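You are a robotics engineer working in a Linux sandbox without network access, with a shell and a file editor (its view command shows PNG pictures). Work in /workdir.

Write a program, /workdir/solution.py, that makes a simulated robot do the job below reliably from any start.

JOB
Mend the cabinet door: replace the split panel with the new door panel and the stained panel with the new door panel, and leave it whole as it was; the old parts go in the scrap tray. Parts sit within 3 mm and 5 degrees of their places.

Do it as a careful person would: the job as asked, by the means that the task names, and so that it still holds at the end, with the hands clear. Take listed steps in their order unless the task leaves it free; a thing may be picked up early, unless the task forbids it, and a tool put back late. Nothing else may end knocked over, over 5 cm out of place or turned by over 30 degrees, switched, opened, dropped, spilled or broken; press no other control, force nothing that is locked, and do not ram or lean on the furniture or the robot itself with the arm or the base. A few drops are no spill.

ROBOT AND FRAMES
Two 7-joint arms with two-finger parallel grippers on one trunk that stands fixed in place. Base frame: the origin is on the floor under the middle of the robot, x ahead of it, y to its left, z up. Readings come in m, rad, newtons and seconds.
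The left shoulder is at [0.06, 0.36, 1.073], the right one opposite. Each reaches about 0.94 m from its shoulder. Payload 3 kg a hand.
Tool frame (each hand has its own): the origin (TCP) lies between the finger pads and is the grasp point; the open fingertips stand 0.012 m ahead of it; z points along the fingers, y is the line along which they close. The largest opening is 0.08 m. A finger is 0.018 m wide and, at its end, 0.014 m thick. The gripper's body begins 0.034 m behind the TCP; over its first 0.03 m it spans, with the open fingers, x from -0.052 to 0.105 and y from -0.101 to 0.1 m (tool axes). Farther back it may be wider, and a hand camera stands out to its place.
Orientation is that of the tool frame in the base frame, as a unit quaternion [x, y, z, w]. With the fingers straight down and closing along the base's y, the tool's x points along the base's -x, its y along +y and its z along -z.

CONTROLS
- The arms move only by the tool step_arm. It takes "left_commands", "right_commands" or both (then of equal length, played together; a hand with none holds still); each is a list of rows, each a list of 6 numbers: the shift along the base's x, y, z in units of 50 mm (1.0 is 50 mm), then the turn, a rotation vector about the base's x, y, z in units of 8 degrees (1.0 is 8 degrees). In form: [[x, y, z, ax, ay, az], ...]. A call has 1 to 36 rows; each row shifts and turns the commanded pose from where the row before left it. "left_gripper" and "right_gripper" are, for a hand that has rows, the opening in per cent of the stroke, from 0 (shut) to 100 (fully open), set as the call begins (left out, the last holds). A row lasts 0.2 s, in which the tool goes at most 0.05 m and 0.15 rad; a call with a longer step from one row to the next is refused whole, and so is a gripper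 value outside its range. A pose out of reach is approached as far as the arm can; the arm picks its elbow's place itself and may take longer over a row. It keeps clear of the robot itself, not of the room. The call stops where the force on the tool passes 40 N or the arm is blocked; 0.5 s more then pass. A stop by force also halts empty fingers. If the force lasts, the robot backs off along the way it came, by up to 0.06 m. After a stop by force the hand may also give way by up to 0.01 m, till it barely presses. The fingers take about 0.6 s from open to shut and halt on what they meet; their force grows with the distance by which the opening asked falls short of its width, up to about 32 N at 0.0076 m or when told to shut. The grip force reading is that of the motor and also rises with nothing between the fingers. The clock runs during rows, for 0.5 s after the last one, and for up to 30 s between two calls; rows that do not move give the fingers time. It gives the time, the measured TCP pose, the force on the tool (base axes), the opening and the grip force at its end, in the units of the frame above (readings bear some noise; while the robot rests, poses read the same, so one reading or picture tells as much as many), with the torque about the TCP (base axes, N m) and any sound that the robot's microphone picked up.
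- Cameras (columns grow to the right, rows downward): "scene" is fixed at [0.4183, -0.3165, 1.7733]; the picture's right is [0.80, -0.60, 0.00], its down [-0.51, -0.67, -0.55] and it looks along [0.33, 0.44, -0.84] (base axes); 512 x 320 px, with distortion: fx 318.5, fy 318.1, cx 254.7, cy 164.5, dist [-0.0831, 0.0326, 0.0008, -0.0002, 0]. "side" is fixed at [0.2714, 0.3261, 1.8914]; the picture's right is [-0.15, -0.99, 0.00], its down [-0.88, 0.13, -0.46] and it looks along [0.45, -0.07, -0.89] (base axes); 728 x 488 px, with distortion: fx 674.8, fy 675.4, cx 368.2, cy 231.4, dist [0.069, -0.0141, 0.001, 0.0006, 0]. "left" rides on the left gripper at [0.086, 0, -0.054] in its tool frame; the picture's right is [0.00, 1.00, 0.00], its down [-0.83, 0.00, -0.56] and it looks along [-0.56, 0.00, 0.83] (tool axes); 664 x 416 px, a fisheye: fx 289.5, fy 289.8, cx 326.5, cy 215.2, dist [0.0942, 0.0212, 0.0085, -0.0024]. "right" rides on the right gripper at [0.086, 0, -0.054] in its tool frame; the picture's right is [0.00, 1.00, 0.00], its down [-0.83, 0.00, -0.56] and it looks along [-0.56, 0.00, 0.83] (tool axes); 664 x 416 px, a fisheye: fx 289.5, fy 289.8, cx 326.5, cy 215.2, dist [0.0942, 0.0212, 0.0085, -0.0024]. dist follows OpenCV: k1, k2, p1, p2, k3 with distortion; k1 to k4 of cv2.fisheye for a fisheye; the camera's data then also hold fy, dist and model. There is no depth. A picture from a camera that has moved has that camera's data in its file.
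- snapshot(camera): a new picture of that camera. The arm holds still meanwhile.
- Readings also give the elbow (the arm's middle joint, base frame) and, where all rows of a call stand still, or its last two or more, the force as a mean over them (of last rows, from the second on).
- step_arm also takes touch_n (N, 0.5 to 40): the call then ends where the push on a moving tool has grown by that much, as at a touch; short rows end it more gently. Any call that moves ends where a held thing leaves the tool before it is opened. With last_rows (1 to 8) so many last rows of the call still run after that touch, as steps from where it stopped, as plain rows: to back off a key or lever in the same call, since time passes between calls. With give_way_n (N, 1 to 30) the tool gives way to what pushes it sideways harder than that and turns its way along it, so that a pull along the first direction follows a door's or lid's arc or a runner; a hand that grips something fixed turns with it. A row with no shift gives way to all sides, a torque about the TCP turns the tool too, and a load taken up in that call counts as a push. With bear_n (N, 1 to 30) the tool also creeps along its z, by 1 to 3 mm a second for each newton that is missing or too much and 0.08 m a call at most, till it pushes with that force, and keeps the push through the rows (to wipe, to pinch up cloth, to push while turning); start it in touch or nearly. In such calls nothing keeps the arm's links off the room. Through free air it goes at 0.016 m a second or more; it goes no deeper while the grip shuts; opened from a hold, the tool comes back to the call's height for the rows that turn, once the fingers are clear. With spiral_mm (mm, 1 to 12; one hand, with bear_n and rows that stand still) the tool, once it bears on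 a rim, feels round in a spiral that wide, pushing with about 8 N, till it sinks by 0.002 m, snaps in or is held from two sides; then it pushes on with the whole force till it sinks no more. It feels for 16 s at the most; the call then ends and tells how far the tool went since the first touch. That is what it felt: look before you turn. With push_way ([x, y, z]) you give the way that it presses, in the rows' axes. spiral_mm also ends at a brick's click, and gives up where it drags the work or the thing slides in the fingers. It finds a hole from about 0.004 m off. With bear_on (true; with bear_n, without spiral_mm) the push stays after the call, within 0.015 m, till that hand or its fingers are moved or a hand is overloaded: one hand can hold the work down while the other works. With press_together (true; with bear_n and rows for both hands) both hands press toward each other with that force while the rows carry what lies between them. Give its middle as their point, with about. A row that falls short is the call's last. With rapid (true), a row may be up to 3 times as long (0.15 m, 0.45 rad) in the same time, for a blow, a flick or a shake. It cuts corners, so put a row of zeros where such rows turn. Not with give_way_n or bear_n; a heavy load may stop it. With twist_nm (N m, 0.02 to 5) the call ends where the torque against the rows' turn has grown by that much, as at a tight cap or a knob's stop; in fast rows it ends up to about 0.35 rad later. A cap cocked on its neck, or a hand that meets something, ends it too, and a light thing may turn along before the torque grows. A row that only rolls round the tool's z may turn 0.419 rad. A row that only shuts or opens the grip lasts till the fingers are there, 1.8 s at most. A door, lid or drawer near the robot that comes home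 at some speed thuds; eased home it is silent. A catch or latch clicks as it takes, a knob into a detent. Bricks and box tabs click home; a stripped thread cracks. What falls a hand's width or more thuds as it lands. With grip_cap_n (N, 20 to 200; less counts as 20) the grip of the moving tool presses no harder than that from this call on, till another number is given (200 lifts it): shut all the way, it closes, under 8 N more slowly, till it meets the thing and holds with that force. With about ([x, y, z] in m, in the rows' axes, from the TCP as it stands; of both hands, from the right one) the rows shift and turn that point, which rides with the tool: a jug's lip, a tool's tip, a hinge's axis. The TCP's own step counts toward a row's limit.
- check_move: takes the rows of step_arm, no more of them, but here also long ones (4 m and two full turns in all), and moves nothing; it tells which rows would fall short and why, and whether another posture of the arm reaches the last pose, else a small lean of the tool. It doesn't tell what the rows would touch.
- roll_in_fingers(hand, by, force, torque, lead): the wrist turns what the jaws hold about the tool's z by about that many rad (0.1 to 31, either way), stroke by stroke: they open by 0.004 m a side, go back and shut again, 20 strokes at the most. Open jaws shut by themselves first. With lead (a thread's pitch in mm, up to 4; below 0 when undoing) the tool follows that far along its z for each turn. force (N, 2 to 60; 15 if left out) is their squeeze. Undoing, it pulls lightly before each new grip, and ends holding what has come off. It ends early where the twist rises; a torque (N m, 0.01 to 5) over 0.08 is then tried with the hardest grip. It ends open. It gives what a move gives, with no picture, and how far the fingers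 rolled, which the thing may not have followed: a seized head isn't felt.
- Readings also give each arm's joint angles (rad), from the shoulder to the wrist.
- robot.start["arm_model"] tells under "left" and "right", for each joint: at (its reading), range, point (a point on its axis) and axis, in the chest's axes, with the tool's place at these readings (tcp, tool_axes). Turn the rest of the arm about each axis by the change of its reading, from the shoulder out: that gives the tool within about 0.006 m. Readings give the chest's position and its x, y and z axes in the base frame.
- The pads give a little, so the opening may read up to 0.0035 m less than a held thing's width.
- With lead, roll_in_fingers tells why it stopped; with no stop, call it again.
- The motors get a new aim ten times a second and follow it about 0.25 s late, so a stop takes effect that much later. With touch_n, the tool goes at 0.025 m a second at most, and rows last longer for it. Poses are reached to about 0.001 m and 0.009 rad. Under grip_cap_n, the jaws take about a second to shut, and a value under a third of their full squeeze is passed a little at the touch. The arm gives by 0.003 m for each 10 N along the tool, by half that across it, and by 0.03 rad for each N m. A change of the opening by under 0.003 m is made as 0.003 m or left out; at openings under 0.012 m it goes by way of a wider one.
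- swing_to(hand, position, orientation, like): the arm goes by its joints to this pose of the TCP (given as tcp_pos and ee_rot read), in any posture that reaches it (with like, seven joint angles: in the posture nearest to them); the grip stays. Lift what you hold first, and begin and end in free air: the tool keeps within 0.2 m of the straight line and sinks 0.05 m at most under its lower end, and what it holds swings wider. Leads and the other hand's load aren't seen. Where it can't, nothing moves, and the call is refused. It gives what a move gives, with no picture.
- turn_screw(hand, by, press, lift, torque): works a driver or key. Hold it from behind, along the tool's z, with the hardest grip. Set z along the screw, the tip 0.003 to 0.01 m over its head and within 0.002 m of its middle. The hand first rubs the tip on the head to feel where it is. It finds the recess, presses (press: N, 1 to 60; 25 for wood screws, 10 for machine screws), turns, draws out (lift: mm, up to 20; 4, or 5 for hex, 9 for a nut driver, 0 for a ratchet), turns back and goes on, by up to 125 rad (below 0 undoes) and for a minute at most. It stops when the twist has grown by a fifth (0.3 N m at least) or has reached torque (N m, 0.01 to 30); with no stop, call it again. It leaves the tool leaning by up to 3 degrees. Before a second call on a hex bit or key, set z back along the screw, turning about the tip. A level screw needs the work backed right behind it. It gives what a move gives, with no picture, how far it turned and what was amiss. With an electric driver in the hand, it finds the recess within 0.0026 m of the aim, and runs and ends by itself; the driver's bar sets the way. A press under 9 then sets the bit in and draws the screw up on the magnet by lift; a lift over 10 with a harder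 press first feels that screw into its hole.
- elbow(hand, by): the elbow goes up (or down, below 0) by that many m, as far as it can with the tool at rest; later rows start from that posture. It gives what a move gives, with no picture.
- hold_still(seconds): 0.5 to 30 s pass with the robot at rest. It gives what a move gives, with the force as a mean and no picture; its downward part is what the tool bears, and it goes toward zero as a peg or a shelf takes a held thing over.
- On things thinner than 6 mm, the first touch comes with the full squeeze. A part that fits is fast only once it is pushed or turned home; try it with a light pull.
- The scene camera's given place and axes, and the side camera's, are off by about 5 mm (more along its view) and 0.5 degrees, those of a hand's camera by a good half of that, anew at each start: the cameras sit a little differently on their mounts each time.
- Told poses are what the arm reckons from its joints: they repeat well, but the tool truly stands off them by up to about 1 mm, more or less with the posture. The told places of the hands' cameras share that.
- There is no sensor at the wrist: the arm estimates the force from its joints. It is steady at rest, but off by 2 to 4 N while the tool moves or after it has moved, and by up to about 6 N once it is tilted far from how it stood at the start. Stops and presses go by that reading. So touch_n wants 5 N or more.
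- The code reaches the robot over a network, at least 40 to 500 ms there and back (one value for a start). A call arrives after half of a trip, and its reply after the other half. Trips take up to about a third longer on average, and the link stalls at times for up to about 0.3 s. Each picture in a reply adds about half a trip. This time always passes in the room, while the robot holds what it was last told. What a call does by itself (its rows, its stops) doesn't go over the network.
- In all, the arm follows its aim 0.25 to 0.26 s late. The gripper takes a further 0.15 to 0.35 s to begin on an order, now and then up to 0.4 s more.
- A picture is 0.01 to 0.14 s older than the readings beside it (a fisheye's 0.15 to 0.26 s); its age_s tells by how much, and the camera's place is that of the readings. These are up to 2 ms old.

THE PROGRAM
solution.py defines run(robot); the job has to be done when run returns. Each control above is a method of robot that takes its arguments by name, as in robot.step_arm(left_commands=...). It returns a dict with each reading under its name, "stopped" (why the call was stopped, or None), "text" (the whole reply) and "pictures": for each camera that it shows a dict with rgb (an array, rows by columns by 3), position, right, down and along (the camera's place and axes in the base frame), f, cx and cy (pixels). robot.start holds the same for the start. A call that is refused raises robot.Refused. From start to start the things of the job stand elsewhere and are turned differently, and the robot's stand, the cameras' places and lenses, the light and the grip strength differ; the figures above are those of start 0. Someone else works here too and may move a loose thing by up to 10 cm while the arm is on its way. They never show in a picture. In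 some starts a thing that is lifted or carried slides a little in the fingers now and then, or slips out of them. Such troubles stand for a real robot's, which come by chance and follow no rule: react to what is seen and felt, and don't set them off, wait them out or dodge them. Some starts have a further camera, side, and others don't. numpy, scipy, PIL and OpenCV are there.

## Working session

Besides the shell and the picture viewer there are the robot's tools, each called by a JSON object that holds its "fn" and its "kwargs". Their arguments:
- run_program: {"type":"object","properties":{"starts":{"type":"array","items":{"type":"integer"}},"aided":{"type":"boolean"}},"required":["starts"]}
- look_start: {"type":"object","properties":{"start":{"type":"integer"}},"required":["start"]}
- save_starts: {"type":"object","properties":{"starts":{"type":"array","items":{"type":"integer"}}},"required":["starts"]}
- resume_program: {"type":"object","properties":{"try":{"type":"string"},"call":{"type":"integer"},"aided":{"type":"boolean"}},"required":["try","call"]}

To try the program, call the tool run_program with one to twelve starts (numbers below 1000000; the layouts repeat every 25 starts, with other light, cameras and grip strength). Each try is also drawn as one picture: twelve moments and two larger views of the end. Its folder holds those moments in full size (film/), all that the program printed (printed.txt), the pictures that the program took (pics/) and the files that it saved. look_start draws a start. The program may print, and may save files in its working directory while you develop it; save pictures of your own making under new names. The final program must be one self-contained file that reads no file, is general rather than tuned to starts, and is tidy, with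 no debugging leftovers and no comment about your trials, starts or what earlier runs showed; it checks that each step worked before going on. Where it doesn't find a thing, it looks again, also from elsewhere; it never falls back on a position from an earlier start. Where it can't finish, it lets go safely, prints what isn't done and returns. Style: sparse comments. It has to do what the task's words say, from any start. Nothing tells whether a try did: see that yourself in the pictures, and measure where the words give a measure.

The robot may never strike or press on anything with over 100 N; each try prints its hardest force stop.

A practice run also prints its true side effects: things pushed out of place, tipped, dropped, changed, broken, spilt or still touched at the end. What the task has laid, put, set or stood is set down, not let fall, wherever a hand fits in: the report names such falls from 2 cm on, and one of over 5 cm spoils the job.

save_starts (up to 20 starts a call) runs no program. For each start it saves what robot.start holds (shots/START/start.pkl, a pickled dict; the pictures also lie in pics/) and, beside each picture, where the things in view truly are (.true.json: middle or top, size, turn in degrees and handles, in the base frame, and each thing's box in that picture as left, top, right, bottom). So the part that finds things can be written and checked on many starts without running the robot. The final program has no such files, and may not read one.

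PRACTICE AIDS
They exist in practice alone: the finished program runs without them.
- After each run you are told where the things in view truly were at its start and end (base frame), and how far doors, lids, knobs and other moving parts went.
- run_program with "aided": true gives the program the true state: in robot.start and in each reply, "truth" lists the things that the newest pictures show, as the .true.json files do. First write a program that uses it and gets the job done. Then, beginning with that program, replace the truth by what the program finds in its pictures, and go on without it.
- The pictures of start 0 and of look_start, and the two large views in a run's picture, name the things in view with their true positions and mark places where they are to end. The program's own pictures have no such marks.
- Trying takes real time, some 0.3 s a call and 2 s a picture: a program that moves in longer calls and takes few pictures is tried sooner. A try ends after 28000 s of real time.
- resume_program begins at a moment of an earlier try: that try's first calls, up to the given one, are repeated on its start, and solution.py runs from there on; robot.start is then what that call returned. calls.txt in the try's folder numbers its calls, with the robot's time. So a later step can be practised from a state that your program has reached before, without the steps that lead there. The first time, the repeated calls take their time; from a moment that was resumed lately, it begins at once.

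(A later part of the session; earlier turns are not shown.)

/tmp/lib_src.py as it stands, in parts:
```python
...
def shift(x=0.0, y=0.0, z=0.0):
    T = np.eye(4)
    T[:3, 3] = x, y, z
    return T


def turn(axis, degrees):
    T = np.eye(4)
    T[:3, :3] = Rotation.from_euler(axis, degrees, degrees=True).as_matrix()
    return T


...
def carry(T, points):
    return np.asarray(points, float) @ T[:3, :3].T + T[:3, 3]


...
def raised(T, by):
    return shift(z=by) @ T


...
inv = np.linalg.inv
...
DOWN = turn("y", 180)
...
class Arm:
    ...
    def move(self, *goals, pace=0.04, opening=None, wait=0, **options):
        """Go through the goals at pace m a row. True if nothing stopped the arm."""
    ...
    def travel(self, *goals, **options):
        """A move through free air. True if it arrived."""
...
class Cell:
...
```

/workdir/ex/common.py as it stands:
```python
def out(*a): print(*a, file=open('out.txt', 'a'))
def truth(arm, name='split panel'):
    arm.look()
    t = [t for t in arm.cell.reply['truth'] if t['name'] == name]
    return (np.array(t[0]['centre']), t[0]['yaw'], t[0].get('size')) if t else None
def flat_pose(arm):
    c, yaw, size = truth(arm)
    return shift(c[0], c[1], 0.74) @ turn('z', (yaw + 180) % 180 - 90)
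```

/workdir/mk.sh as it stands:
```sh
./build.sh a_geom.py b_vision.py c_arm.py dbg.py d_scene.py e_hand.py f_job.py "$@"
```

```bash
cd /workdir && ls runs | tr '\n' ' '; echo; grep -H "held thing left" runs/*/log.txt | sed 's/  */ /g' | cut -c1-190; cat events.py; python3 events.py $(ls runs | grep -E '^01[6-9]|^02[01]') 2>&1 | cut -c1-200 | head -120
```

```text
003_start0 004_start0 005_start0 006_start0 007_start0 008_start0 009_start19 009_start4 010_start0 010_start13 010_start17 010_start19 010_start22 010_start4 010_start8 010_start9 011_start0 012_start0 013_start1 013_start2 013_start3 013_start4 013_start5 013_start6 014_start3 015_start3 016_start1 016_start4 016_start6 016_start7 016_start8 016_start9 017_start4 018_start2 019_start10 019_start11 019_start12 019_start13 019_start14 019_start15 019_start16 019_start17 019_start18 019_start19 019_start20 019_start21 020_start22 020_start23 020_start24 021_start23 021_start25 021_start26 021_start27 021_start28 021_start29 021_start30 021_start31 021_start32 021_start33 021_start34 021_start35 022_start25 023_start25 024_start25 025_start25 026_start25 027_start25 028_start25 029_start25 030_start36 030_start37 030_start38 030_start39 030_start40 030_start41 030_start48 030_start52 030_start55 030_start56 030_start58 030_start59 
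runs/016_start1/log.txt:#128 306s travel:553<go:672<bring:865 l [0.5875, 0.2861, 0.8881] F [1.4, 1.9, -1.2] g 0.0 stopped in row 4 (left hand): the held thing left the tool; the commanded po
runs/021_start28/log.txt:#149 373s travel:586<go:734<bring:1015 l [0.5868, 0.2887, 0.9047] F [-0.4, 1.2, -0.3] g 0.0 stopped in row 5 (left hand): the held thing left the tool; the commanded
runs/021_start33/log.txt:#67 144s travel:586<go:734<approach:867 l [0.7455, -0.0867, 1.0129] F [1.3, -0.6, -1.9] g 0.0 heard: thud, thud stopped in row 30 (left hand): the held thing left th
runs/028_start25/log.txt:#28 204s l [0.6621, 0.8033, 0.7646] F [0.8, 0.6, -0.6] g 0.0611 stopped in row 4 (left hand): the held thing left the tool; the commanded pose is now the measured on
runs/030_start36/log.txt:#70 138s travel:586<go:734<approach:867 l [0.7424, -0.0326, 1.0625] F [0.2, 3.9, 0.9] g 0.0 heard: thud stopped in row 13 (left hand): the held thing left the tool; 
runs/030_start59/log.txt:#68 134s travel:586<go:734<approach:867 l [0.7892, 0.0073, 1.0488] F [-0.7, -0.5, -0.3] g 0.0 heard: thud stopped in row 25 (left hand): the held thing left the tool
"true events in aided runs: slides in the fingers, things moved"
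import sys; from off import *
from scipy.spatial.transform import Rotation as Ro
from scipy.optimize import linear_sum_assignment as lsa
def events(run):
    L=log(run); known=[]; prev=None; print('==',run,'%d calls'%len(L))
    for i,e in enumerate(L):
        T=[t for t in e.get('truth') or [] if 'centre' in t]
        if e['control']=='snapshot' and False: continue
        p=np.array(e['left_tcp_pos']); R=Ro.from_quat(e['left_ee_rot']).as_matrix(); holding=e['left_grasp_force']>15
        w='<'.join(x.split(':')[0] for x in e['where'][2:5])
        for name in set(t['name'] for t in T):
            A=[t for t in T if t['name']==name]; K=[k for k in known if k['name']==name]
            C=np.array([[min(np.linalg.norm(np.array(t['centre'])-k['c']),np.linalg.norm(R.T@(np.array(t['centre'])-p)-k['l']) if k['held'] else 9) for k in K]+[.5]*len(A) for t in A])
            for a,b in zip(*lsa(C)):
                t=A[a]; c=np.array(t['centre']); l=R.T@(c-p)
                if b>=len(K): known.append(dict(name=name,c=c,l=l,held=False,yaw=t['yaw'],n=i)); continue
                k=K[b]; dw=c-k['c']; dl=l-k['l']; near=np.linalg.norm(l)<{'walnut peg':.02}.get(name,.055) and name not in('panelled door frame','panel stand')
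                held=holding and (near or k['held']) and np.linalg.norm(l)<.08
                if k['held'] and holding and np.linalg.norm(dl)>.0025: print(' #%d'%(i+1),w,name,'slid',(dl*1000).round(),'gap',e['left_finger_gap'],'at',c)
                elif not k['held'] and not held and (np.linalg.norm(dw)>.004 or abs((t['yaw']-k['yaw']+90)%180-90)>4) and not any(x.startswith('scrap') for x in e['where'][:3]): print(' #%d'%(i+1),w,name,'moved',(dw*1000).round(),t['yaw']-k['yaw'],'since #%d'%(k['n']+1),'to',c)
                k.update(c=c,l=l,held=held,yaw=t['yaw'],n=i)
for r in sys.argv[1:]: events(r)
== 016_start1 143 calls
 #58 go<approach<scrap split panel slid [ 2. -1.  2.] gap 0.0112 at [0.765 0.12  1.011]
 #112 go<bring<line_up door panel slid [ 0. -0.  3.] gap 0.0112 at [0.71  0.291 0.969]
 #128 go<bring<line_up walnut peg moved [ 6. -1.  0.] 1.0 since #127 to [0.635 0.405 0.747]
 #128 go<bring<line_up walnut peg moved [  0. -22.   0.] -78.0 since #127 to [0.63  0.151 0.747]
 #128 go<bring<line_up door rail slid [ -0.   5. 137.] gap 0.0 at [0.592 0.289 0.75 ]
== 016_start4 122 calls
 #42 lift_rail<persist<mend door rail slid [-0.  0. 11.] gap 0.0211 at [0.711 0.24  0.955]
 #58 go<approach<scrap split panel slid [1. 1. 2.] gap 0.0114 at [ 0.778 -0.084  0.872]
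== 016_start6 127 calls
== 016_start7 188 calls
 #42 lift_rail<persist<mend door rail slid [ 1.  0. 12.] gap 0.0211 at [0.71  0.291 0.954]
 #163 fit_peg<persist<mend walnut peg slid [ 4.  0. -1.] gap 0.0134 at [0.697 0.448 0.911]
== 016_start8 191 calls
 #185 fit_peg<persist<mend walnut peg slid [ 4.  0. -0.] gap 0.0134 at [0.697 0.081 0.911]
== 016_start9 181 calls
 #160 fit_peg<persist<mend walnut peg slid [ 3. -0. -1.] gap 0.0136 at [0.7   0.398 0.911]
== 017_start4 50 calls
 #15  scrap tray slid [ 2. -1. 29.] gap 0.0 at [ 0.745 -0.09   0.757]
 #17  scrap tray slid [ -2.   1. -29.] gap 0.0 at [ 0.745 -0.09   0.757]
 #30  split panel slid [ 1.  0. 30.] gap 0.0 at [ 0.772 -0.085  0.752]
 #30  scrap tray slid [ 1.  0. 30.] gap 0.0 at [ 0.745 -0.09   0.757]
 #32  split panel slid [ -0.  -0. -29.] gap 0.0 at [ 0.772 -0.085  0.752]
 #32  scrap tray slid [ -0.  -0. -29.] gap 0.0 at [ 0.745 -0.09   0.757]
 #45  split panel slid [ 1.  0. 30.] gap 0.0 at [ 0.772 -0.085  0.752]
 #45  scrap tray slid [ 1.  0. 30.] gap 0.0 at [ 0.745 -0.09   0.757]
 #47  split panel slid [ -1.  -0. -29.] gap 0.0 at [ 0.772 -0.085  0.752]
 #47  scrap tray slid [ -1.  -0. -29.] gap 0.0 at [ 0.745 -0.09   0.757]
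== 018_start2 38 calls
 #9  split panel slid [-0.  0. 27.] gap 0.0 at [ 0.72  -0.063  0.752]
 #9  scrap tray slid [-0.  0. 27.] gap 0.0 at [ 0.702 -0.037  0.757]
 #11  split panel slid [  0.   0. -27.] gap 0.0 at [ 0.72  -0.063  0.752]
 #11  scrap tray slid [  0.   0. -27.] gap 0.0 at [ 0.702 -0.037  0.757]
 #21  split panel slid [ 0.  0. 25.] gap 0.0 at [ 0.716 -0.077  0.752]
 #21  scrap tray slid [-1. -0. 25.] gap 0.0 at [ 0.702 -0.037  0.757]
 #23  split panel slid [ -0.   0. -25.] gap 0.0 at [ 0.717 -0.077  0.752]
 #23  scrap tray slid [  1.  -0. -25.] gap 0.0 at [ 0.702 -0.037  0.757]
 #33  split panel slid [ 0. -1. 26.] gap 0.0 at [ 0.718 -0.074  0.752]
 #33  scrap tray slid [-1. -2. 26.] gap 0.0 at [ 0.702 -0.037  0.757]
 #35  split panel slid [  0.   1. -26.] gap 0.0 at [ 0.719 -0.074  0.752]
 #35  scrap tray slid [  1.   0. -26.] gap 0.0 at [ 0.702 -0.037  0.757]
== 019_start10 193 calls
 #100 scrap<persist<mend stained panel slid [ 0. -0.  6.] gap 0.0113 at [0.71  0.24  0.964]
 #167 persist<mend walnut peg moved [7. 0. 0.] 0.0 since #166 to [0.702 0.399 0.911]
 #177 go<bring<fit_peg walnut peg slid [0. 0. 3.] gap 0.0135 at [0.664 0.081 0.908]
 #188 persist<mend walnut peg moved [ 7. -1.  0.] 1.0 since #187 to [0.702 0.081 0.911]
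== 019_start11 196 calls
 #168 persist<mend walnut peg moved [7. 0. 0.] 0.0 since #167 to [0.702 0.449 0.911]
 #172 go<approach<fit_peg walnut peg moved [-11. -77.   1.] 140.0 since #171 to [0.621 0.095 0.748]
 #191 persist<mend walnut peg moved [8. 0. 0.] 1.0 since #190 to [0.702 0.131 0.911]
== 019_start12 188 calls
 #162 go<approach<fit_peg walnut peg moved [-21.  89.   0.] 246.0 since #161 to [0.608 0.262 0.747]
 #164 go<approach<fit_peg walnut peg moved [-3. 10.  0.] 0.0 since #163 to [0.604 0.273 0.747]
 #183 persist<mend walnut peg moved [6. 0. 0.] 1.0 since #182 to [0.702 0.131 0.911]
== 019_start13 184 calls
 #158 persist<mend walnut peg moved [4. 0. 0.] 0.0 since #157 to [0.702 0.448 0.911]
 #179 persist<mend walnut peg moved [4. 0. 0.] -1.0 since #178 to [0.702 0.131 0.911]
== 019_start14 185 calls
 #158 persist<mend walnut peg moved [7. 0. 0.] 0.0 since #157 to [0.702 0.448 0.911]
 #179 persist<mend walnut peg moved [5. 0. 0.] 0.0 since #178 to [0.702 0.131 0.911]
== 019_start15 194 calls
 #62 persist<mend split panel slid [11.  3. 18.] gap 0.0066 at [ 0.811 -0.044  0.795]
 #160 persist<mend walnut peg moved [7. 0. 0.] -1.0 since #159 to [0.702 0.449 0.911]
 #189 persist<mend walnut peg moved [7. 0. 0.] 1.0 since #188 to [0.702 0.132 0.911]
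== 019_start16 188 calls
== 019_start17 199 calls
 #161 persist<mend walnut peg moved [7. 0. 0.] -1.0 since #160 to [0.702 0.448 0.911]
 #194 persist<mend walnut peg moved [7. 0. 0.] 1.0 since #193 to [0.702 0.131 0.911]
== 019_start18 185 calls
 #53 scrap<persist<mend split panel slid [ 0. -0.  6.] gap 0.0115 at [0.71  0.391 1.001]
 #159 persist<mend walnut peg moved [4. 0. 0.] 0.0 since #158 to [0.702 0.448 0.911]
 #180 persist<mend walnut peg moved [7. 0. 0.] 1.0 since #179 to [0.702 0.13  0.911]
== 019_start19 185 calls
 #112 go<bring<line_up door panel slid [-1.  0.  5.] gap 0.0112 at [0.71  0.341 0.974]
 #159 persist<mend walnut peg moved [5. 0. 0.] 0.0 since #158 to [0.702 0.498 0.911]
 #180 persist<mend walnut peg moved [7. 0. 0.] 1.0 since #179 to [0.702 0.181 0.911]
== 019_start20 186 calls
 #53 scrap<persist<mend split panel slid [ 1.  0. 20.] gap 0.0055 at [0.709 0.39  0.986]
 #159 persist<mend walnut peg moved [9. 0. 0.] -1.0 since #158 to [0.702 0.449 0.911]
 #181 persist<mend walnut peg moved [8. 0. 0.] 1.0 since #180 to [0.702 0.131 0.911]
== 019_start21 183 calls
 #58 go<approach<scrap split panel slid [ 2. -2.  1.] gap 0.0114 at [ 0.723 -0.055  0.874]
 #157 persist<mend walnut peg moved [4. 0. 0.] 0.0 since #156 to [0.702 0.448 0.911]
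== 020_start22 216 calls
 #189 persist<mend walnut peg moved [4. 0. 0.] 0.0 since #188 to [0.702 0.449 0.911]
 #211 persist<mend walnut peg moved [4. 0. 0.] 0.0 since #210 to [0.702 0.131 0.911]
== 020_start23 20 calls
== 020_start24 205 calls
 #200 persist<mend walnut peg moved [5. 0. 0.] 1.0 since #199 to [0.702 0.08  0.911]
== 021_start23 219 calls
 #102 go<bring<line_up door panel slid [-2.  2. -0.] gap 0.012 at [0.711 0.336 1.015]
 #154 go<bring<line_up door panel slid [-2.  2.  0.] gap 0.012 at [0.711 0.336 1.015]
== 021_start25 207 calls
 #180 persist<mend walnut peg moved [7. 0. 0.] -1.0 since #179 to [0.702 0.448 0.911]
 #202 persist<mend walnut peg moved [7. 0. 0.] 1.0 since #201 to [0.702 0.13  0.911]
== 021_start26 204 calls
 #199 persist<mend walnut peg moved [6. 0. 0.] 2.0 since #198 to [0.702 0.13  0.911]
== 021_start27 245 calls
 #103 pick<fit_panel<persist door panel slid [ 1. -1. 13.] gap 0.0112 at [0.687 0.573 0.854]
 #218 persist<mend walnut peg moved [5. 0. 0.] 1.0 since #217 to [0.702 0.448 0.911]
 #240 persist<mend walnut peg moved [7. 0. 0.] 1.0 since #239 to [0.702 0.13  0.911]
== 021_start28 224 calls
 #85 go<bring<line_up door panel slid [-3. -0.  0.] gap 0.0119 at [0.709 0.392 1.016]
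 #149 go<bring<line_up door rail slid [  1.  -1. 148.] gap 0.0 at [0.587 0.29  0.761]
 #219 persist<mend walnut peg moved [7. 0. 0.] 1.0 since #218 to [0.702 0.13  0.911]
== 021_start29 206 calls
 #67 go<approach<scrap split panel slid [-2. -1. -1.] gap 0.012 at [ 0.774 -0.086  0.875]
 #201 persist<mend walnut peg moved [6. 0. 0.] 1.0 since #200 to [0.702 0.08  0.911]
== 021_start30 215 calls
 #67 go<approach<scrap split panel slid [2. 1. 0.] gap 0.012 at [ 0.817 -0.037  0.875]
 #83 go<bring<line_up door panel slid [-3. -0. -0.] gap 0.012 at [0.71  0.387 1.015]
 #88 go<bring<set_down door panel slid [ 3.  0. -0.] gap 0.012 at [0.64  0.551 0.861]
 #101 go<bring<line_up door panel slid [-3. -0. -0.] gap 0.012 at [0.71  0.387 1.015]
 #106 go<bring<set_down door panel slid [4. 1. 0.] gap 0.012 at [0.639 0.554 0.86 ]
 #123 go<bring<set_down door panel slid [3. 0. 0.] gap 0.012 at [0.639 0.554 0.861]
 #135 go<bring<line_up door panel slid [-3. -1. -0.] gap 0.012 at [0.71  0.386 1.015]
 #140 go<bring<set_down door panel slid [3. 0. 1.] gap 0.012 at [0.639 0.552 0.86 ]
 #153 go<bring<line_up door panel slid [-3. -0. -0.] gap 0.012 at [0.709 0.387 1.015]
 #175 go<bring<set_down door panel slid [3. 1. 0.] gap 0.012 at [0.639 0.552 0.86 ]
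 #187 go<bring<line_up door panel slid [-3. -0. -1.] gap 0.012 at [0.709 0.385 1.016]
```

```bash
cd /workdir && cat ex/common.py; cat ex/flat6.py; cat ex.sh o.sh pv.py exp.py; ls ex
```

```text
def out(*a): print(*a, file=open('out.txt', 'a'))
def truth(arm, name='split panel'):
    arm.look()
    t = [t for t in arm.cell.reply['truth'] if t['name'] == name]
    return (np.array(t[0]['centre']), t[0]['yaw'], t[0].get('size')) if t else None
def flat_pose(arm):
    c, yaw, size = truth(arm)
    return shift(c[0], c[1], 0.74) @ turn('z', (yaw + 180) % 180 - 90)
def run(robot):
    arm = Cell(robot).left
    for variant, top in ('a', 42), ('b', 30):
        P = flat_pose(arm)
        T0 = P @ shift(0, 0.0062, 0.017) @ turn('x', -3.3) @ DOWN
        arm.travel(raised(T0, 0.02), opening=0.08, pace=0.02, grip_cap_n=200)
        ok = arm.move(raised(T0, -0.003), pace=0.001, touch_n=7, wait=1)
        arm.move(raised(T0, -0.004), pace=0.001, wait=1)
        out('press', ok, mm(arm.pose)[:3], arm.force, truth(arm))
        arm.move(opening=0.064, wait=6); out('squeeze', arm.gap, mm(arm.pose)[:3], arm.force, arm.cell.reply['left_grasp_force'], truth(arm))
        S = arm.pose; y = carry(inv(P), S[:3, 3])[1]
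        F = P @ shift(0, y + arm.gap / 2 - 0.084, 0)
        def up(d): return F @ turn('x', d) @ inv(F) @ S
        for d in np.linspace(0, top, 5)[1:]:
            ok = arm.move(*[raised(up(e), -0.007) for e in np.linspace(d - top / 4, d, 6)[1:]], pace=0.003, wait=1)
            t = truth(arm); out(d, ok, arm.gap, (mm(arm.pose) - mm(up(d)))[:3], arm.force, t)
            if t[0][2] < 0.747: break
        else:
            U = up(top); g = arm.gap
            C = shift(*carry(U, [0, g / 2, 0.002])) @ P @ inv(shift(*P[:3, 3]))
            def back(d): return C @ shift(0, -0.0002 * d) @ turn('x', -d) @ inv(C) @ U
            if variant == 'a':
                for d in 8, 20, 35, 50, 65:
                    ok = arm.move(back(d), pace=0.004, wait=1)
                    t = truth(arm); out(' back', d, ok, arm.gap, (mm(arm.pose) - mm(back(d)))[:3], arm.force, t)
                    if t[0][2] < 0.747: break
            else:
                arm.move(opening=0, wait=5, grip_cap_n=20)
                out('shut', arm.gap, arm.force, truth(arm))
                for d in 4, 8, 14, 20, 30, 45, 60:
                    T = raised(back(d) @ shift(0, (g - arm.gap) / 2), -0.005)
                    ok = arm.move(T, pace=0.002, wait=1)
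                    t = truth(arm); out(' back', d, ok, arm.gap, (mm(arm.pose) - mm(T))[:3], arm.force, t)
                    if t[0][2] < 0.747: break
        arm.move(raised(arm.aim, 0.06), pace=0.005, opening=0.08)
        arm.travel(shift(*P[:2, 3], 0.87) @ DOWN)
#!/bin/bash
# ex.sh body.py : library + common + body (body defines run)
./mk.sh; cat ex/common.py "$1" >> solution.py; python3 -m py_compile solution.py
cat runs/$(ls runs | tail -1)/out.txt | sed 's/array//g; s/, \[0.086, 0.109, 0.012\]//; s/  */ /g'
"pv.py RUN x0 y0 x1 y1 zoom cols [first last]: crops of all snapshots of the last run (rotated 180)"
import sys,os; from off import *
run=sys.argv[1]; run=sorted(os.listdir('runs'))[-1] if run=='-' else run
x0,y0,x1,y1=map(int,sys.argv[2:6]); z=float(sys.argv[6]); n=int(sys.argv[7])
ims=[]
for e in log(run):
    if e['control']=='snapshot':
        im=list(e['pictures'].values())[0]['rgb'][y0:y1,x0:x1][::-1,::-1]
        ims.append(cv2.resize((255*(im/255.)**.7).astype(np.uint8),None,fx=z,fy=z,interpolation=cv2.INTER_CUBIC))
if len(sys.argv)>8: ims=ims[int(sys.argv[8]):int(sys.argv[9])]
save('a',grid(ims,n)); print(len(ims))
"exp.py RUN CALL file : solution.py = the library + the belief at that call + the experiment's body(job)"
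import sys,subprocess; from off import *
run,call,f=sys.argv[1],int(sys.argv[2]),sys.argv[3]
S=state(run,call); subprocess.run('./mk.sh',shell=True)
open('solution.py','a').write('\nSTATE = %r\n'%S+'''
def run(robot):
    J = Job(robot)
    A=[J.frame,J.rail,*J.pegs,*J.panels,J.tray,J.stand,*J.spares]
    get=lambda i: None if i is None else J.arm if i=='arm' else A[i]
    for t,(l,b) in zip(A,STATE['things']): t.local,t.base=np.array(l),get(b)
    J.door=np.array(STATE['door']); J.held=get(STATE['held']); J.things=[J.things[1]]+[t for t,k in zip(A,STATE['known']) if k]; J.held_gap=STATE['gap']
    for a,m in zip((J.arm,J.eye),STATE['mounts']): a.mount.pose=np.array(m)
    body(J)
'''+open(f).read())
common.py
flat1.py
flat2.py
flat3.py
flat4.py
flat5.py
flat6.py
flat7.py
lay.py
peg1.py
peg2.py
```

```bash
cd /workdir && cat ex/flat7.py; for r in 026 027 028 029; do echo == $r; cat runs/${r}_start25/out.txt | sed 's/array//g; s/, \[0.086, 0.109, 0.012\]//; s/  */ /g' | cut -c1-170; done; cat ex/flat5.py
```

```text
def run(robot):
    arm = Cell(robot).left
    P = flat_pose(arm)
    for name, T in ('panel', P @ shift(0, 0, 0.0245) @ DOWN), ('table', P @ shift(0, 0.09, 0.0125) @ DOWN):
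        arm.travel(raised(T, 0.03), opening=0.02, pace=0.02)
        f0 = arm.force; out(name, 'free', f0)
        arm.move(raised(T, -0.002), pace=0.001, touch_n=7)
        for depth in 0.006, 0.012:
            arm.move(raised(T, -depth), pace=0.001, wait=2); out(' press', mm(arm.pose)[:3], arm.force - f0)
            for x in 0.008, 0.016, 0.008, 0, -0.008, 0:
                arm.move(shift(0, x, -depth) @ T, pace=0.001); f = arm.force - f0
                out('  ', x, mm(arm.pose)[:3], f, round(np.hypot(*f[:2]) / f[2], 2), truth(arm)[0] if name == 'panel' else '')
        arm.move(raised(T, 0.03), pace=0.004)
== 026
[ 657.3 806.2 757. -4.7 -179.8 5.2] [ 657.2 803.1 756.9 -4.7 -179.8 5.2]
press False [657.9 805.7 757. 5.4 179.8 -5.6] [0.7 0.8 1.5] (([0.657, 0.8 , 0.749]), 87.0)
more [ 657.4 805.9 756.8 -4.5 -179.5 5.4] [ 1.4 -0.5 2. ]
squeeze 0.067 [657.8 808.1 761.3 4.9 179.6 -5.9] [0. 1.6 8.8] (([0.657, 0.8 , 0.752]), 87.0)
13 True 0.0714 0.0394 [ 657.3 804.5 762.9 -4.9 -179.7 5.6] [-0.8 0. 7.5] (([0.656, 0.791, 0.746]), 87.0)
lift 0.0 (([0.656, 0.789, 0.746]), 87.0)
== 027
press False [657.6 805.5 756.5] [ 0.5 -0.8 3.8] (([0.657, 0.799, 0.75 ]), 87.0)
squeeze 0.0667 [658.6 808.7 761.5] [0.4 2.5 9.5] (([0.658, 0.8 , 0.752]), 87.0)
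2 True 0.0459 [658.7 808. 766.1] [ 0.1 5.8 11.8] 12.7 (([0.657, 0.786, 0.75 ]), 87.0)
5 True 0.0 [658.5 803.9 763.8] [2.2 4.3 6.7] 32.5 (([0.657, 0.781, 0.746]), 88.0)
press False [656.8 777.8 756.3] [ 1.5 -0.4 2. ] (([0.656, 0.772, 0.75 ]), 88.0)
squeeze 0.0418 [658.5 783.5 771.6] [ 2.6 7.4 23.1] (([0.658, 0.763, 0.756]), 88.0)
2 True 0.0403 [658.9 783.5 773. ] [ 2.4 10.2 21.6] 41.3 (([0.657, 0.763, 0.757]), 88.0)
5 False 0.0 [657.3 777. 763.4] [1.8 0.2 2.7] 9.2 (([0.657, 0.752, 0.746]), 90.0)
== 028
press False [657.6 805.6 756.1] [-0.7 -1.5 7.5] (([0.657, 0.799, 0.75 ]), 87.0)
squeeze 0.0719 [658.6 808.4 761.8] [1.2 2.6 0.9] 3.9 (([0.658, 0.796, 0.746]), 87.0)
10.5 True 0.0728 [ 2.4 -2.7 -4.6] [ 0.8 -0.5 11.5] (([0.658, 0.795, 0.75 ]), 87.0)
21.0 True 0.0725 [ 2.1 -2. -5.7] [2.1 1.5 8.6] (([0.658, 0.795, 0.75 ]), 87.0)
31.5 True 0.0719 [ 1.8 -1.3 -4.7] [ 0. 4.8 10.7] (([0.658, 0.795, 0.75 ]), 87.0)
42.0 True 0.0719 [ 1.6 -2. -5.4] [ 1.9 3.9 11.7] (([0.658, 0.795, 0.75 ]), 87.0)
 back 8 True 0.0728 [ 0.2 -1.1 -4. ] [ 0.2 1.3 -0.8] (([0.658, 0.796, 0.746]), 87.0)
press False [659.2 802.2 756.4] [-1. -0.2 7.3] (([0.659, 0.796, 0.75 ]), 87.0)
squeeze 0.0657 [660.4 804.1 761.9] [ 0.2 1.8 12.5] 18.5 (([0.659, 0.795, 0.753]), 87.0)
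7.5 False 0.0611 [ 1.9 3.5 -1.9] [ 0.8 0.6 -0.6] (([0.66 , 0.791, 0.746]), 87.0)
== 029
panel free [-0.1 1.2 -0.5]
 press [657.9 800.4 763.9] [-0.9 -2. 10.6]
 0.008 [659.8 806.4 764. ] [ 1.6 -6.2 8.8] 0.73 [0.659 0.806 0.746]
 0.016 [659.7 814.1 764. ] [ 0.8 -6.1 9.3] 0.66 [0.659 0.814 0.746]
 0.008 [658.3 809.9 763.8] [1.9 2.6 6.9] 0.47 [0.657 0.81 0.746]
 0 [658. 802.2 764.1] [2.4 3.9 6.9] 0.66 [0.657 0.802 0.746]
 -0.008 [658. 794.6 763.9] [1. 2.9 6.9] 0.44 [0.657 0.795 0.746]
 0 [659.1 798.7 763.9] [ 0.4 -5.4 8.8] 0.62 [0.659 0.799 0.746]
 press [659.4 799. 763.7] [-2.9 -8.4 19.6]
 0.008 [661.3 805.1 764. ] [ -0.1 -10.2 18. ] 0.57 [0.66 0.805 0.746]
 0.016 [660.9 813.7 763.7] [-0.9 -9.7 18.3] 0.53 [0.66 0.814 0.746]
 0.008 [660.3 812.3 763.9] [ 3.4 5.7 14.7] 0.45 [0.66 0.813 0.746]
 0 [659. 804.6 764.1] [ 1.8 7.8 16.3] 0.49 [0.658 0.805 0.746]
 -0.008 [659.4 796.9 763.9] [ 2.6 7.7 16.7] 0.49 [0.659 0.797 0.746]
 0 [660. 798.2 764. ] [-1.9 -7.5 19.9] 0.39 [0.659 0.798 0.746]
table free [1.2 0.5 0.1]
 press [659.6 886.6 752. ] [1.2 0.8 6.3]
 0.008 [659.6 886.6 752. ] [1.1 0.8 6.3] 0.22 
 0.016 [658.5 887.6 751.9] [ 3.2 -3.4 6.8] 0.69 
 0.008 [656.9 883.1 752.1] [1.4 6.8 5.5] 1.26 
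 0 [656.3 876. 752.1] [-0.3 8. 5.9] 1.36 
 -0.008 [656.2 867.9 752. ] [-0.6 8.3 5.9] 1.41 
 0 [656.4 873. 752.1] [-4.4 -3.4 9.6] 0.58 
 press [656.5 873.5 752.1] [-9.8 -5.8 19.4]
 0.008 [657.3 879.5 751.9] [-7.3 -8.6 18.5] 0.61 
 0.016 [658.1 885.1 751.8] [ -5.5 -14.8 19.4] 0.81 
 0.008 [658.1 884. 751.9] [ 1.4 4.4 13.8] 0.33 
 0 [656.9 879.4 751.9] [ 2.8 13.3 12.2] 1.11 
 -0.008 [656.5 871.9 751.9] [ 0.6 14.1 12.5] 1.13 
 0 [656.4 872.6 752.1] [-7.4 -6.3 18. ] 0.54 
def run(robot):
    arm = Cell(robot).left
    for cap, fwd in (20, 1.0), (200, 1.0):
        P = flat_pose(arm)
        T0 = P @ shift(0, 0.0062, 0.017) @ turn('x', -3.3) @ DOWN
        arm.travel(raised(T0, 0.02), opening=0.08, pace=0.02)
        ok = arm.move(raised(T0, -0.003), pace=0.001, touch_n=7, wait=1)
        arm.move(raised(T0, -0.002), pace=0.001, wait=1)
        out('press', ok, mm(arm.pose)[:3], arm.force, truth(arm))
        arm.move(opening=0, wait=6, grip_cap_n=cap); out('squeeze', arm.gap, mm(arm.pose)[:3], arm.force, truth(arm))
        for k in range(1, 14):
            h = 0.002 * k * (1 + k / 6)
            ok = arm.move(shift(0, -fwd * h, h - 0.002) @ T0, pace=0.0005, wait=1)
            t = truth(arm)
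            out(round(h * 1000), ok, arm.gap, mm(arm.pose)[:3], arm.force, arm.cell.reply['left_grasp_force'], t)
            if t[0][2] < 0.747: break
        arm.move(raised(arm.aim, 0.04), pace=0.005, opening=0.08)
```

```bash
cd /workdir && mkdir -p bak/v3b && cp src/* bak/v3b/
cat > ex/flat8.py <<'E'
def gap_for(gamma, d=0.009, t=0.009):
    g = np.linspace(0.075, 0.006, 300); ga = np.degrees(np.arctan(d / g) + np.arcsin(np.minimum(t / np.hypot(g, d), 1)))
    return np.interp(gamma, ga, g)
def state(arm, P, tag):
    c, yaw, _ = truth(arm); z = c[2] - 0.74
    th = np.degrees(np.arcsin((z) / np.hypot(.043, .003)) - np.arctan2(.003, .043)) if z > 0.0095 else np.degrees((z - 0.006) / 0.025)
    l = carry(inv(P), c); T = P @ shift(*l) @ turn('x', th) @ shift(0, 0.043, -0.003)
    q = carry(inv(arm.pose), T[:3, 3])
    out(tag, 'gap', arm.gap, 'tcp', (carry(inv(P), arm.pose[:3, 3]) * 1000).round(1), 'F', arm.force, 'J', arm.cell.reply['left_grasp_force'], 'c', (l * 1000).round(), 'th %.0f' % th, 'T in tool y %.1f d %.1f' % (q[1] * 1000 - arm.gap * 500, 12 - q[2] * 1000))
    return th
def run(robot):
    arm = Cell(robot).left
    for theta, pre, steps in (13, 0.0065, 1), (13, 0.0065, 0), (17, 0.0065, 0):
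        P = flat_pose(arm)
        T0 = P @ shift(0, 0.0062, 0.017) @ turn('x', -3.3) @ DOWN
        arm.travel(raised(T0, 0.02), opening=0.08, pace=0.02, grip_cap_n=20)
        ok = arm.move(raised(T0, -0.003), pace=0.001, touch_n=7, wait=1)
        arm.move(raised(T0, -0.002), pace=0.001, wait=1)
        state(arm, P, 'press')
        arm.move(opening=0, wait=6, grip_cap_n=20); state(arm, P, 'squeeze')
        def pose(alpha, theta):
            g = gap_for(alpha + theta)
            return P @ shift(0, -0.043) @ turn('x', theta) @ shift(0, 0.086) @ turn('x', -theta - alpha) @ shift(0, -g / 2, 0.003) @ DOWN
        alphas = [5, 7, 10, 14, 18, 24, 30]
        path = [raised(pose(a, 13 + (theta - 13) * a / 30), -pre) for a in alphas]
        if steps:
            for a, T in zip(alphas, path):
                ok = arm.move(T, pace=0.002, wait=1)
                if state(arm, P, '%d %s' % (a, ok)) < 3: break
        else:
            ok = arm.move(*path, pace=0.003, wait=1); state(arm, P, 'all %s' % ok)
        arm.move(opening=arm.gap + 0.02, wait=4); state(arm, P, 'opened')
        arm.move(shift(0, 0.02, 0) @ arm.pose, pace=0.003)
        arm.move(raised(arm.aim, 0.06), pace=0.005, opening=0.08)
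        arm.travel(shift(*P[:2, 3], 0.87) @ DOWN)
E
./ex.sh ex/flat8.py
```

```text
(no output)
```

{"fn": "resume_program", "kwargs": {"try": "022_start25", "call": 76, "aided": true}}

```text
start 25: the program ran to its end; ended at 251 s after 46 calls; force stops 0; side effects: none; picture: runs/031_start25/film.png
truly, at the start (base frame, m): door rail middle [0.71, 0.29, 0.911], turned -90.0 degrees; door panel middle [0.708, 0.621, 0.802], turned -108.0 degrees; door panel middle [0.765, 0.603, 0.802], turned -108.0 degrees; door panel middle [0.71, 0.189, 0.841], turned -90.0 degrees; walnut peg middle [0.7, 0.449, 0.911], turned -90.0 degrees; walnut peg middle [0.7, 0.131, 0.911], turned -90.0 degrees; split panel middle [0.71, 0.391, 0.841], turned -90.0 degrees; stained panel middle [0.71, 0.29, 0.841], turned -90.0 degrees; scrap tray inside top [0.727, -0.075, 0.746], turned -102.0 degrees; scrap tray middle [0.727, -0.075, 0.757], turned -102.0 degrees
truly, at the end (base frame, m): door rail middle [0.588, 0.29, 0.761], turned -90.0 degrees; door panel middle [0.708, 0.621, 0.802], turned -108.0 degrees; door panel middle [0.765, 0.603, 0.802], turned -108.0 degrees; door panel middle [0.71, 0.189, 0.841], turned -90.0 degrees; walnut peg middle [0.631, 0.413, 0.747], turned -90.0 degrees; walnut peg middle [0.632, 0.167, 0.747], turned -90.0 degrees; split panel middle [0.656, 0.777, 0.746], turned 88.0 degrees; stained panel middle [0.71, 0.29, 0.841], turned -90.0 degrees; scrap tray inside top [0.727, -0.075, 0.746], turned -102.0 degrees; panel stand middle [0.737, 0.612, 0.764], turned -108.0 degrees
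```

```bash
cd /workdir && ./o.sh
```

```text
press gap 0.08 tcp [ 0.7 5.5 16.4] F [ 0.5 -0.8 3.8] J 0.1 c [ 0. -1. 10.] th 9 T in tool y -3.5 d 12.0
squeeze gap 0.0667 tcp [ 1.3 8.6 21.7] F [-0.3 3.3 9.8] J 17.5 c [-0. 0. 12.] th 12 T in tool y 0.9 d 10.7
5 True gap 0.048 tcp [ 1. 15.1 24.3] F [1.2 3.1 6.6] J 5.8 c [ 0. -4. 9.] th 7 T in tool y 1.0 d 1.2
7 True gap 0.009 tcp [ 1.8 15.2 23.1] F [ 2. -0.3 8.3] J 3.3 c [ 0. -9. 6.] th 0 T in tool y 16.6 d -5.7
opened gap 0.0291 tcp [ 1.8 15.2 24.1] F [ 2.4 1. -0.8] J 0.0 c [ 0. -9. 6.] th 0 T in tool y 6.6 d -6.7
press gap 0.08 tcp [ 0.8 6.4 16.4] F [ 0. -0.7 3.3] J 0.1 c [ 1. 0. 10.] th 9 T in tool y -3.3 d 12.0
squeeze gap 0.0673 tcp [ 0.7 8.4 21.1] F [ 0.5 3.4 10. ] J 18.5 c [ 1. 0. 12.] th 12 T in tool y 0.8 d 11.2
all True gap 0.0155 tcp [-1.1 23.5 19.9] F [1.4 0.8 1.5] J 0.3 c [ 1. -18. 6.] th 0 T in tool y -1.6 d -3.8
opened gap 0.0357 tcp [-1.1 23.6 20.3] F [ 2.2 -0.3 1.3] J 0.0 c [ 1. -25. 6.] th 0 T in tool y -18.4 d -6.2
press gap 0.08 tcp [ 1.3 6. 16.5] F [ 2.9 -1. 4.3] J 0.1 c [-0. 0. 10.] th 9 T in tool y -3.1 d 11.8
squeeze gap 0.066 tcp [ 1.4 8.1 21.5] F [ 1.9 2.4 11.3] J 18.9 c [-1. -1. 12.] th 12 T in tool y 0.7 d 11.1
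all True gap 0.0019 tcp [-0.9 27. 24.7] F [ 1.9 0.5 -1.8] J 0.1 c [ -1. -10. 6.] th 0 T in tool y 12.4 d -6.2
opened gap 0.022 tcp [-0.4 26.1 24.5] F [ 1.8 0.8 -1.7] J 0.0 c [ -1. -10. 6.] th 0 T in tool y 3.1 d -5.7
```

```bash
cd /workdir && python3 - <<'E'
s=open('ex/flat8.py').read()
head=s[:s.index('def run')]
open('ex/common.py','a').write(head)
open('ex/flat9.py','w').write('''
def run(robot):
    arm = Cell(robot).left
    for variant in 'up', 'foot':
        P = flat_pose(arm)
        T0 = P @ shift(0, 0.0062, 0.017) @ turn('x', -3.3) @ DOWN
        arm.travel(raised(T0, 0.02), opening=0.08, pace=0.02, grip_cap_n=20)
        ok = arm.move(raised(T0, -0.003), pace=0.001, touch_n=7, wait=1)
        arm.move(raised(T0, -0.002), pace=0.001, wait=1)
        state(arm, P, 'press')
        arm.move(opening=0, wait=6, grip_cap_n=20); state(arm, P, 'squeeze')
        for _ in range(2):
            arm.move(wait=10); state(arm, P, 'wait')
        S = arm.aim
        if variant == 'up':
            for k in range(1, 16):
                ok = arm.move(shift(0, -0.0007 * k, 0.0005 * k) @ S, pace=0.0005, wait=2)
                if state(arm, P, 'up %d %s' % (k, ok)) < 3: break
        else:
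            F = P @ shift(0, -0.043, -0.007)
            for a in 2, 4, 7, 10, 15, 20, 25, 30:
                ok = arm.move(F @ turn('x', a) @ inv(F) @ S, pace=0.001, wait=1)
                if state(arm, P, 'rot %d %s' % (a, ok)) < 3: break
        arm.move(opening=arm.gap + 0.02, wait=4); state(arm, P, 'opened')
        arm.move(raised(arm.aim, 0.06), pace=0.005, opening=0.08)
        arm.travel(shift(*P[:2, 3], 0.87) @ DOWN)
''')
E
./ex.sh ex/flat9.py
```

```text
(no output)
```

{"fn": "resume_program", "kwargs": {"try": "022_start25", "call": 76, "aided": true}}

```text
start 25: the program ran to its end; ended at 257 s after 66 calls; force stops 0; side effects: none; picture: runs/032_start25/film.png
truly, at the start (base frame, m): door rail middle [0.71, 0.29, 0.911], turned -90.0 degrees; door panel middle [0.708, 0.621, 0.802], turned -108.0 degrees; door panel middle [0.765, 0.603, 0.802], turned -108.0 degrees; door panel middle [0.71, 0.189, 0.841], turned -90.0 degrees; walnut peg middle [0.7, 0.449, 0.911], turned -90.0 degrees; walnut peg middle [0.7, 0.131, 0.911], turned -90.0 degrees; split panel middle [0.71, 0.391, 0.841], turned -90.0 degrees; stained panel middle [0.71, 0.29, 0.841], turned -90.0 degrees; scrap tray inside top [0.727, -0.075, 0.746], turned -102.0 degrees; scrap tray middle [0.727, -0.075, 0.757], turned -102.0 degrees
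truly, at the end (base frame, m): door rail middle [0.588, 0.29, 0.761], turned -90.0 degrees; door panel middle [0.708, 0.621, 0.802], turned -108.0 degrees; door panel middle [0.765, 0.603, 0.802], turned -108.0 degrees; door panel middle [0.71, 0.189, 0.841], turned -90.0 degrees; walnut peg middle [0.631, 0.413, 0.747], turned -90.0 degrees; walnut peg middle [0.632, 0.167, 0.747], turned -90.0 degrees; split panel middle [0.658, 0.765, 0.746], turned 87.0 degrees; stained panel middle [0.71, 0.29, 0.841], turned -90.0 degrees; scrap tray inside top [0.727, -0.075, 0.746], turned -102.0 degrees; panel stand middle [0.737, 0.612, 0.764], turned -108.0 degrees
```

```bash
cd /workdir && ./o.sh
```

```text
press gap 0.08 tcp [ 0.7 5.5 16.4] F [ 0.5 -0.8 3.8] J 0.1 c [ 0. -1. 10.] th 9 T in tool y -3.5 d 12.0
squeeze gap 0.0667 tcp [ 1.3 8.6 21.4] F [0.4 2.5 9.5] J 17.2 c [ 1. 0. 12.] th 12 T in tool y 0.9 d 11.1
wait gap 0.0667 tcp [ 1.3 8.5 21.4] F [0.4 2.4 9.6] J 17.2 c [ 1. 0. 12.] th 12 T in tool y 1.0 d 11.1
wait gap 0.0667 tcp [ 1.3 8.5 21.4] F [0.4 2. 9.6] J 17.5 c [ 1. 0. 12.] th 12 T in tool y 1.0 d 11.1
up 1 True gap 0.0555 tcp [ 1.6 8.5 25.4] F [2.1 3.7 9.3] J 12.1 c [ 0. -6. 13.] th 14 T in tool y 0.6 d 8.8
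up 2 True gap 0.0546 tcp [ 1.5 8.3 25.2] F [ 0.9 4.5 13.9] J 17.1 c [ 0. -6. 13.] th 14 T in tool y 1.2 d 9.1
up 3 True gap 0.0546 tcp [ 1.1 8.1 25.2] F [ 1.6 6.2 13.5] J 17.4 c [ 0. -7. 13.] th 14 T in tool y 0.4 d 8.9
up 4 True gap 0.0415 tcp [ 1.3 7.4 25.8] F [ 3. 5.8 11.9] J 16.0 c [ -0. -15. 9.] th 7 T in tool y 0.9 d -1.2
up 5 True gap 0.0406 tcp [ 1.3 6.1 25.6] F [ 1.2 4.9 11.4] J 16.9 c [ -0. -16. 9.] th 7 T in tool y 1.5 d -0.9
up 6 True gap 0.0397 tcp [ 1.2 5.9 26. ] F [ 1.1 5.4 11.6] J 17.2 c [ -0. -17. 9.] th 7 T in tool y 1.2 d -1.4
up 7 True gap 0.0397 tcp [ 1.2 4.6 26.1] F [ 1.2 5.2 11.5] J 16.8 c [ -0. -18. 9.] th 7 T in tool y 1.5 d -1.5
up 8 True gap 0.0387 tcp [ 1.5 3.9 26.1] F [ 1.5 5.1 10.5] J 16.5 c [ 0. -20. 10.] th 9 T in tool y 0.4 d 1.3
up 9 True gap 0.0378 tcp [ 1.4 3.4 26.5] F [ 1.4 5.1 10.1] J 17.9 c [ 0. -21. 10.] th 9 T in tool y 0.4 d 0.9
up 10 True gap 0.0 tcp [ 2.2 -0.5 23.9] F [0.4 0.1 7.3] J 28.3 c [ 1. -25. 6.] th 0 T in tool y 19.6 d -7.9
opened gap 0.0201 tcp [ 2.2 -1.1 24.1] F [ 1.3 -0.3 -2. ] J 0.1 c [ 1. -25. 6.] th 0 T in tool y 10.1 d -8.0
press gap 0.08 tcp [ 0.5 5.9 16.2] F [0.3 2. 5.3] J 0.0 c [ 0. -1. 10.] th 9 T in tool y -3.9 d 12.3
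squeeze gap 0.0673 tcp [ 0.9 8.1 21. ] F [1.2 4. 9.3] J 16.9 c [ 0. 0. 12.] th 12 T in tool y 1.0 d 11.5
wait gap 0.0673 tcp [ 0.9 8. 21. ] F [1.2 4. 9.1] J 17.4 c [ 0. -1. 12.] th 12 T in tool y 0.2 d 11.4
wait gap 0.0673 tcp [ 0.9 7.9 21. ] F [1.1 3.7 9.2] J 17.2 c [ 0. -1. 12.] th 12 T in tool y 0.3 d 11.4
rot 2 True gap 0.0673 tcp [ 1.1 7. 22.6] F [1.5 3.9 8.9] J 17.7 c [ 0. -1. 13.] th 14 T in tool y 0.9 d 10.8
rot 4 True gap 0.0673 tcp [ 1.1 6.2 24.4] F [-1. 2.6 9.5] J 17.1 c [ 0. -2. 14.] th 15 T in tool y 0.5 d 9.9
rot 7 True gap 0.067 tcp [ 1.2 4.6 27.1] F [ 0.9 4. 10.4] J 17.0 c [ 0. -3. 17.] th 19 T in tool y 0.5 d 11.5
rot 10 True gap 0.067 tcp [ 1.1 3.2 29.5] F [-2.1 3. 11.3] J 17.2 c [ 0. -4. 19.] th 22 T in tool y 0.4 d 11.6
rot 15 True gap 0.0667 tcp [ 1.4 0.3 33.5] F [ 0.8 3.7 10.4] J 19.2 c [ 0. -5. 22.] th 27 T in tool y 1.5 d 10.5
rot 20 True gap 0.0667 tcp [ 1.3 -2.9 37.5] F [-1.9 2.2 11.5] J 17.8 c [ 0. -8. 25.] th 31 T in tool y 0.5 d 10.0
rot 25 True gap 0.0667 tcp [ 1.5 -6.3 40.6] F [-2.7 3.6 11.5] J 17.7 c [ 1. -10. 28.] th 37 T in tool y 0.9 d 10.2
rot 30 True gap 0.0667 tcp [ 1.5 -10.3 43.8] F [-2.1 2.9 12. ] J 18.3 c [ 1. -13. 31.] th 42 T in tool y 0.8 d 10.7
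opened gap 0.08 tcp [ 1.7 -9.8 43.2] F [ 2. 0.8 -1.2] J 0.0 c [ 2. -10. 6.] th 0 T in tool y -18.8 d -42.8
```

```bash
cd /workdir
cat > ex/flat10.py <<'E'
def run(robot):
    arm = Cell(robot).left
    for top, squeeze in (46, 0), (46, 1):
        P = flat_pose(arm)
        T0 = P @ shift(0, 0.0062, 0.017) @ turn('x', -3.3) @ DOWN
        arm.travel(raised(T0, 0.02), opening=0.08, pace=0.02, grip_cap_n=20)
        ok = arm.move(raised(T0, -0.003), pace=0.001, touch_n=7, wait=1)
        arm.move(raised(T0, -0.002), pace=0.001, wait=1)
        arm.move(opening=0, wait=6, grip_cap_n=20); state(arm, P, 'squeeze')
        S = arm.aim
        F = P @ shift(0, -0.043, -0.007)
        last = 0
        for a in 30, 36, 42, top:
            ok = arm.move(*[F @ turn('x', b) @ inv(F) @ S for b in np.linspace(last, a, int((a - last) / 3) + 1)[1:]], pace=0.003, wait=1); last = a
            if state(arm, P, 'rot %d %s' % (a, ok)) < 3: break
        else:
            g = arm.gap
            C = P @ shift(*carry(inv(P) @ arm.pose, [0, g / 2 + 0.001, 0.001]))
            U = arm.pose
            if not squeeze:
                arm.move(opening=g + 0.002, wait=3); state(arm, P, 'relaxed')
            for b in 8, 16, 30, 50:
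                T = C @ turn('x', -b) @ inv(C) @ U
                if squeeze: T = raised(T @ shift(0, (g - arm.gap) / 2), -0.004)
                else: T = T @ shift(0, (g - arm.gap) / 2 - 0.002)
                ok = arm.move(T, pace=0.003, wait=1)
                if state(arm, P, 'back %d %s' % (b, ok)) < 3: break
            else:
                arm.move(opening=0, wait=8, grip_cap_n=20); state(arm, P, 'shut')
                arm.move(raised(arm.aim, 0.02), pace=0.005, wait=1); state(arm, P, 'lifted')
                arm.move(raised(arm.aim, -0.02), pace=0.005, wait=1)
                arm.move(shift(0, 0.03, -0.008) @ arm.aim @ turn('x', 20), pace=0.005, wait=1)
        arm.move(opening=0.08, wait=4); state(arm, P, 'opened')
        arm.move(shift(0, 0.04, 0) @ arm.pose, pace=0.003)
        arm.move(raised(arm.aim, 0.08), pace=0.005, opening=0.08)
        arm.travel(shift(*P[:2, 3], 0.87) @ DOWN)
E
./ex.sh ex/flat10.py
```

```text
(no output)
```

{"fn": "resume_program", "kwargs": {"try": "022_start25", "call": 76, "aided": true}}

```text
start 25: the program ran to its end; ended at 245 s after 50 calls; force stops 0; side effects: none; picture: runs/033_start25/film.png
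truly, at the start (base frame, m): door rail middle [0.71, 0.29, 0.911], turned -90.0 degrees; door panel middle [0.708, 0.621, 0.802], turned -108.0 degrees; door panel middle [0.765, 0.603, 0.802], turned -108.0 degrees; door panel middle [0.71, 0.189, 0.841], turned -90.0 degrees; walnut peg middle [0.7, 0.449, 0.911], turned -90.0 degrees; walnut peg middle [0.7, 0.131, 0.911], turned -90.0 degrees; split panel middle [0.71, 0.391, 0.841], turned -90.0 degrees; stained panel middle [0.71, 0.29, 0.841], turned -90.0 degrees; scrap tray inside top [0.727, -0.075, 0.746], turned -102.0 degrees; scrap tray middle [0.727, -0.075, 0.757], turned -102.0 degrees
truly, at the end (base frame, m): door rail middle [0.588, 0.29, 0.761], turned -90.0 degrees; door panel middle [0.708, 0.621, 0.802], turned -108.0 degrees; door panel middle [0.765, 0.603, 0.802], turned -108.0 degrees; door panel middle [0.71, 0.189, 0.841], turned -90.0 degrees; walnut peg middle [0.631, 0.413, 0.747], turned -90.0 degrees; walnut peg middle [0.632, 0.167, 0.747], turned -90.0 degrees; split panel middle [0.66, 0.758, 0.746], turned 88.0 degrees; stained panel middle [0.71, 0.29, 0.841], turned -90.0 degrees; scrap tray inside top [0.727, -0.075, 0.746], turned -102.0 degrees; panel stand middle [0.737, 0.612, 0.764], turned -108.0 degrees
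```

```bash
cd /workdir && ./o.sh
```

```text
squeeze gap 0.067 tcp [ 0.8 7.7 21.3] F [0.2 2.7 9.8] J 19.2 c [ 0. -1. 12.] th 12 T in tool y 0.6 d 11.1
rot 30 True gap 0.0663 tcp [ 1.2 -9.7 44. ] F [-3.3 4.6 13.3] J 19.2 c [ 1. -12. 31.] th 42 T in tool y 1.3 d 10.2
rot 36 True gap 0.0614 tcp [ 1.7 -14.4 50. ] F [-0.7 5.1 16.6] J 17.1 c [ 1. -17. 35.] th 50 T in tool y 0.9 d 11.1
rot 42 True gap 0.0605 tcp [ 2.2 -20.2 53.1] F [-0.6 2.9 18.5] J 16.9 c [ 1. -21. 37.] th 55 T in tool y 1.2 d 9.2
rot 46 True gap 0.0605 tcp [ 2.1 -23.8 54.4] F [-0.2 4. 21.2] J 16.9 c [ 1. -24. 38.] th 58 T in tool y 0.9 d 8.6
relaxed gap 0.0626 tcp [ 3.3 -23.8 56.2] F [ 0.1 1.4 -1.5] J 0.1 c [3. 0. 6.] th 0 T in tool y -17.2 d -72.3
back 8 True gap 0.0626 tcp [ 2.9 -29.2 55.5] F [-0.1 1.6 0.3] J 0.0 c [3. 0. 6.] th 0 T in tool y -1.1 d -72.2
opened gap 0.0797 tcp [ 2.9 -29.2 55.6] F [0.1 1.5 0.4] J 0.1 c [3. 0. 6.] th 0 T in tool y -9.7 d -72.2
squeeze gap 0.0663 tcp [ 1. 8.1 21.6] F [-0.5 3.6 10.2] J 17.8 c [ 0. -1. 12.] th 12 T in tool y 0.6 d 11.0
rot 30 True gap 0.0617 tcp [ 1.4 -9.1 47. ] F [-2.9 5.9 17.8] J 18.1 c [ 1. -13. 32.] th 44 T in tool y 0.9 d 10.4
rot 36 True gap 0.0611 tcp [ 1.9 -14. 49.7] F [-1.1 5.5 16.5] J 16.4 c [ 1. -17. 34.] th 48 T in tool y 0.8 d 9.3
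rot 42 True gap 0.0598 tcp [ 2.2 -19.7 53.3] F [-2.6 6.3 20.7] J 18.0 c [ 1. -21. 37.] th 55 T in tool y 1.0 d 9.7
rot 46 True gap 0.0598 tcp [ 2.2 -23.9 54.7] F [-1.9 4.3 21.6] J 18.6 c [ 1. -24. 38.] th 58 T in tool y 1.1 d 8.4
back 8 True gap 0.0459 tcp [ 3.1 -25.7 60. ] F [-3. 2.4 12.7] J 15.5 c [ 2. -31. 37.] th 55 T in tool y 1.1 d 8.7
back 16 True gap 0.0341 tcp [ 3.4 -22. 64.9] F [-0.7 0.9 9.5] J 16.1 c [ 3. -32. 37.] th 55 T in tool y 0.8 d 9.7
back 30 True gap 0.0211 tcp [ 3.3 -18.1 70.7] F [2.5 1.1 4.6] J 17.5 c [ 3. -34. 36.] th 53 T in tool y 1.4 d 7.2
back 50 False gap 0.0 tcp [ 2.4 -11.3 71.9] F [ 2. 0.8 -0.5] J 31.5 c [ 2. -42. 6.] th 0 T in tool y 21.4 d -54.7
opened gap 0.0797 tcp [ 2.4 -11.3 72. ] F [ 1.9 0.7 -0.7] J 0.2 c [ 2. -42. 6.] th 0 T in tool y -18.5 d -54.8
```

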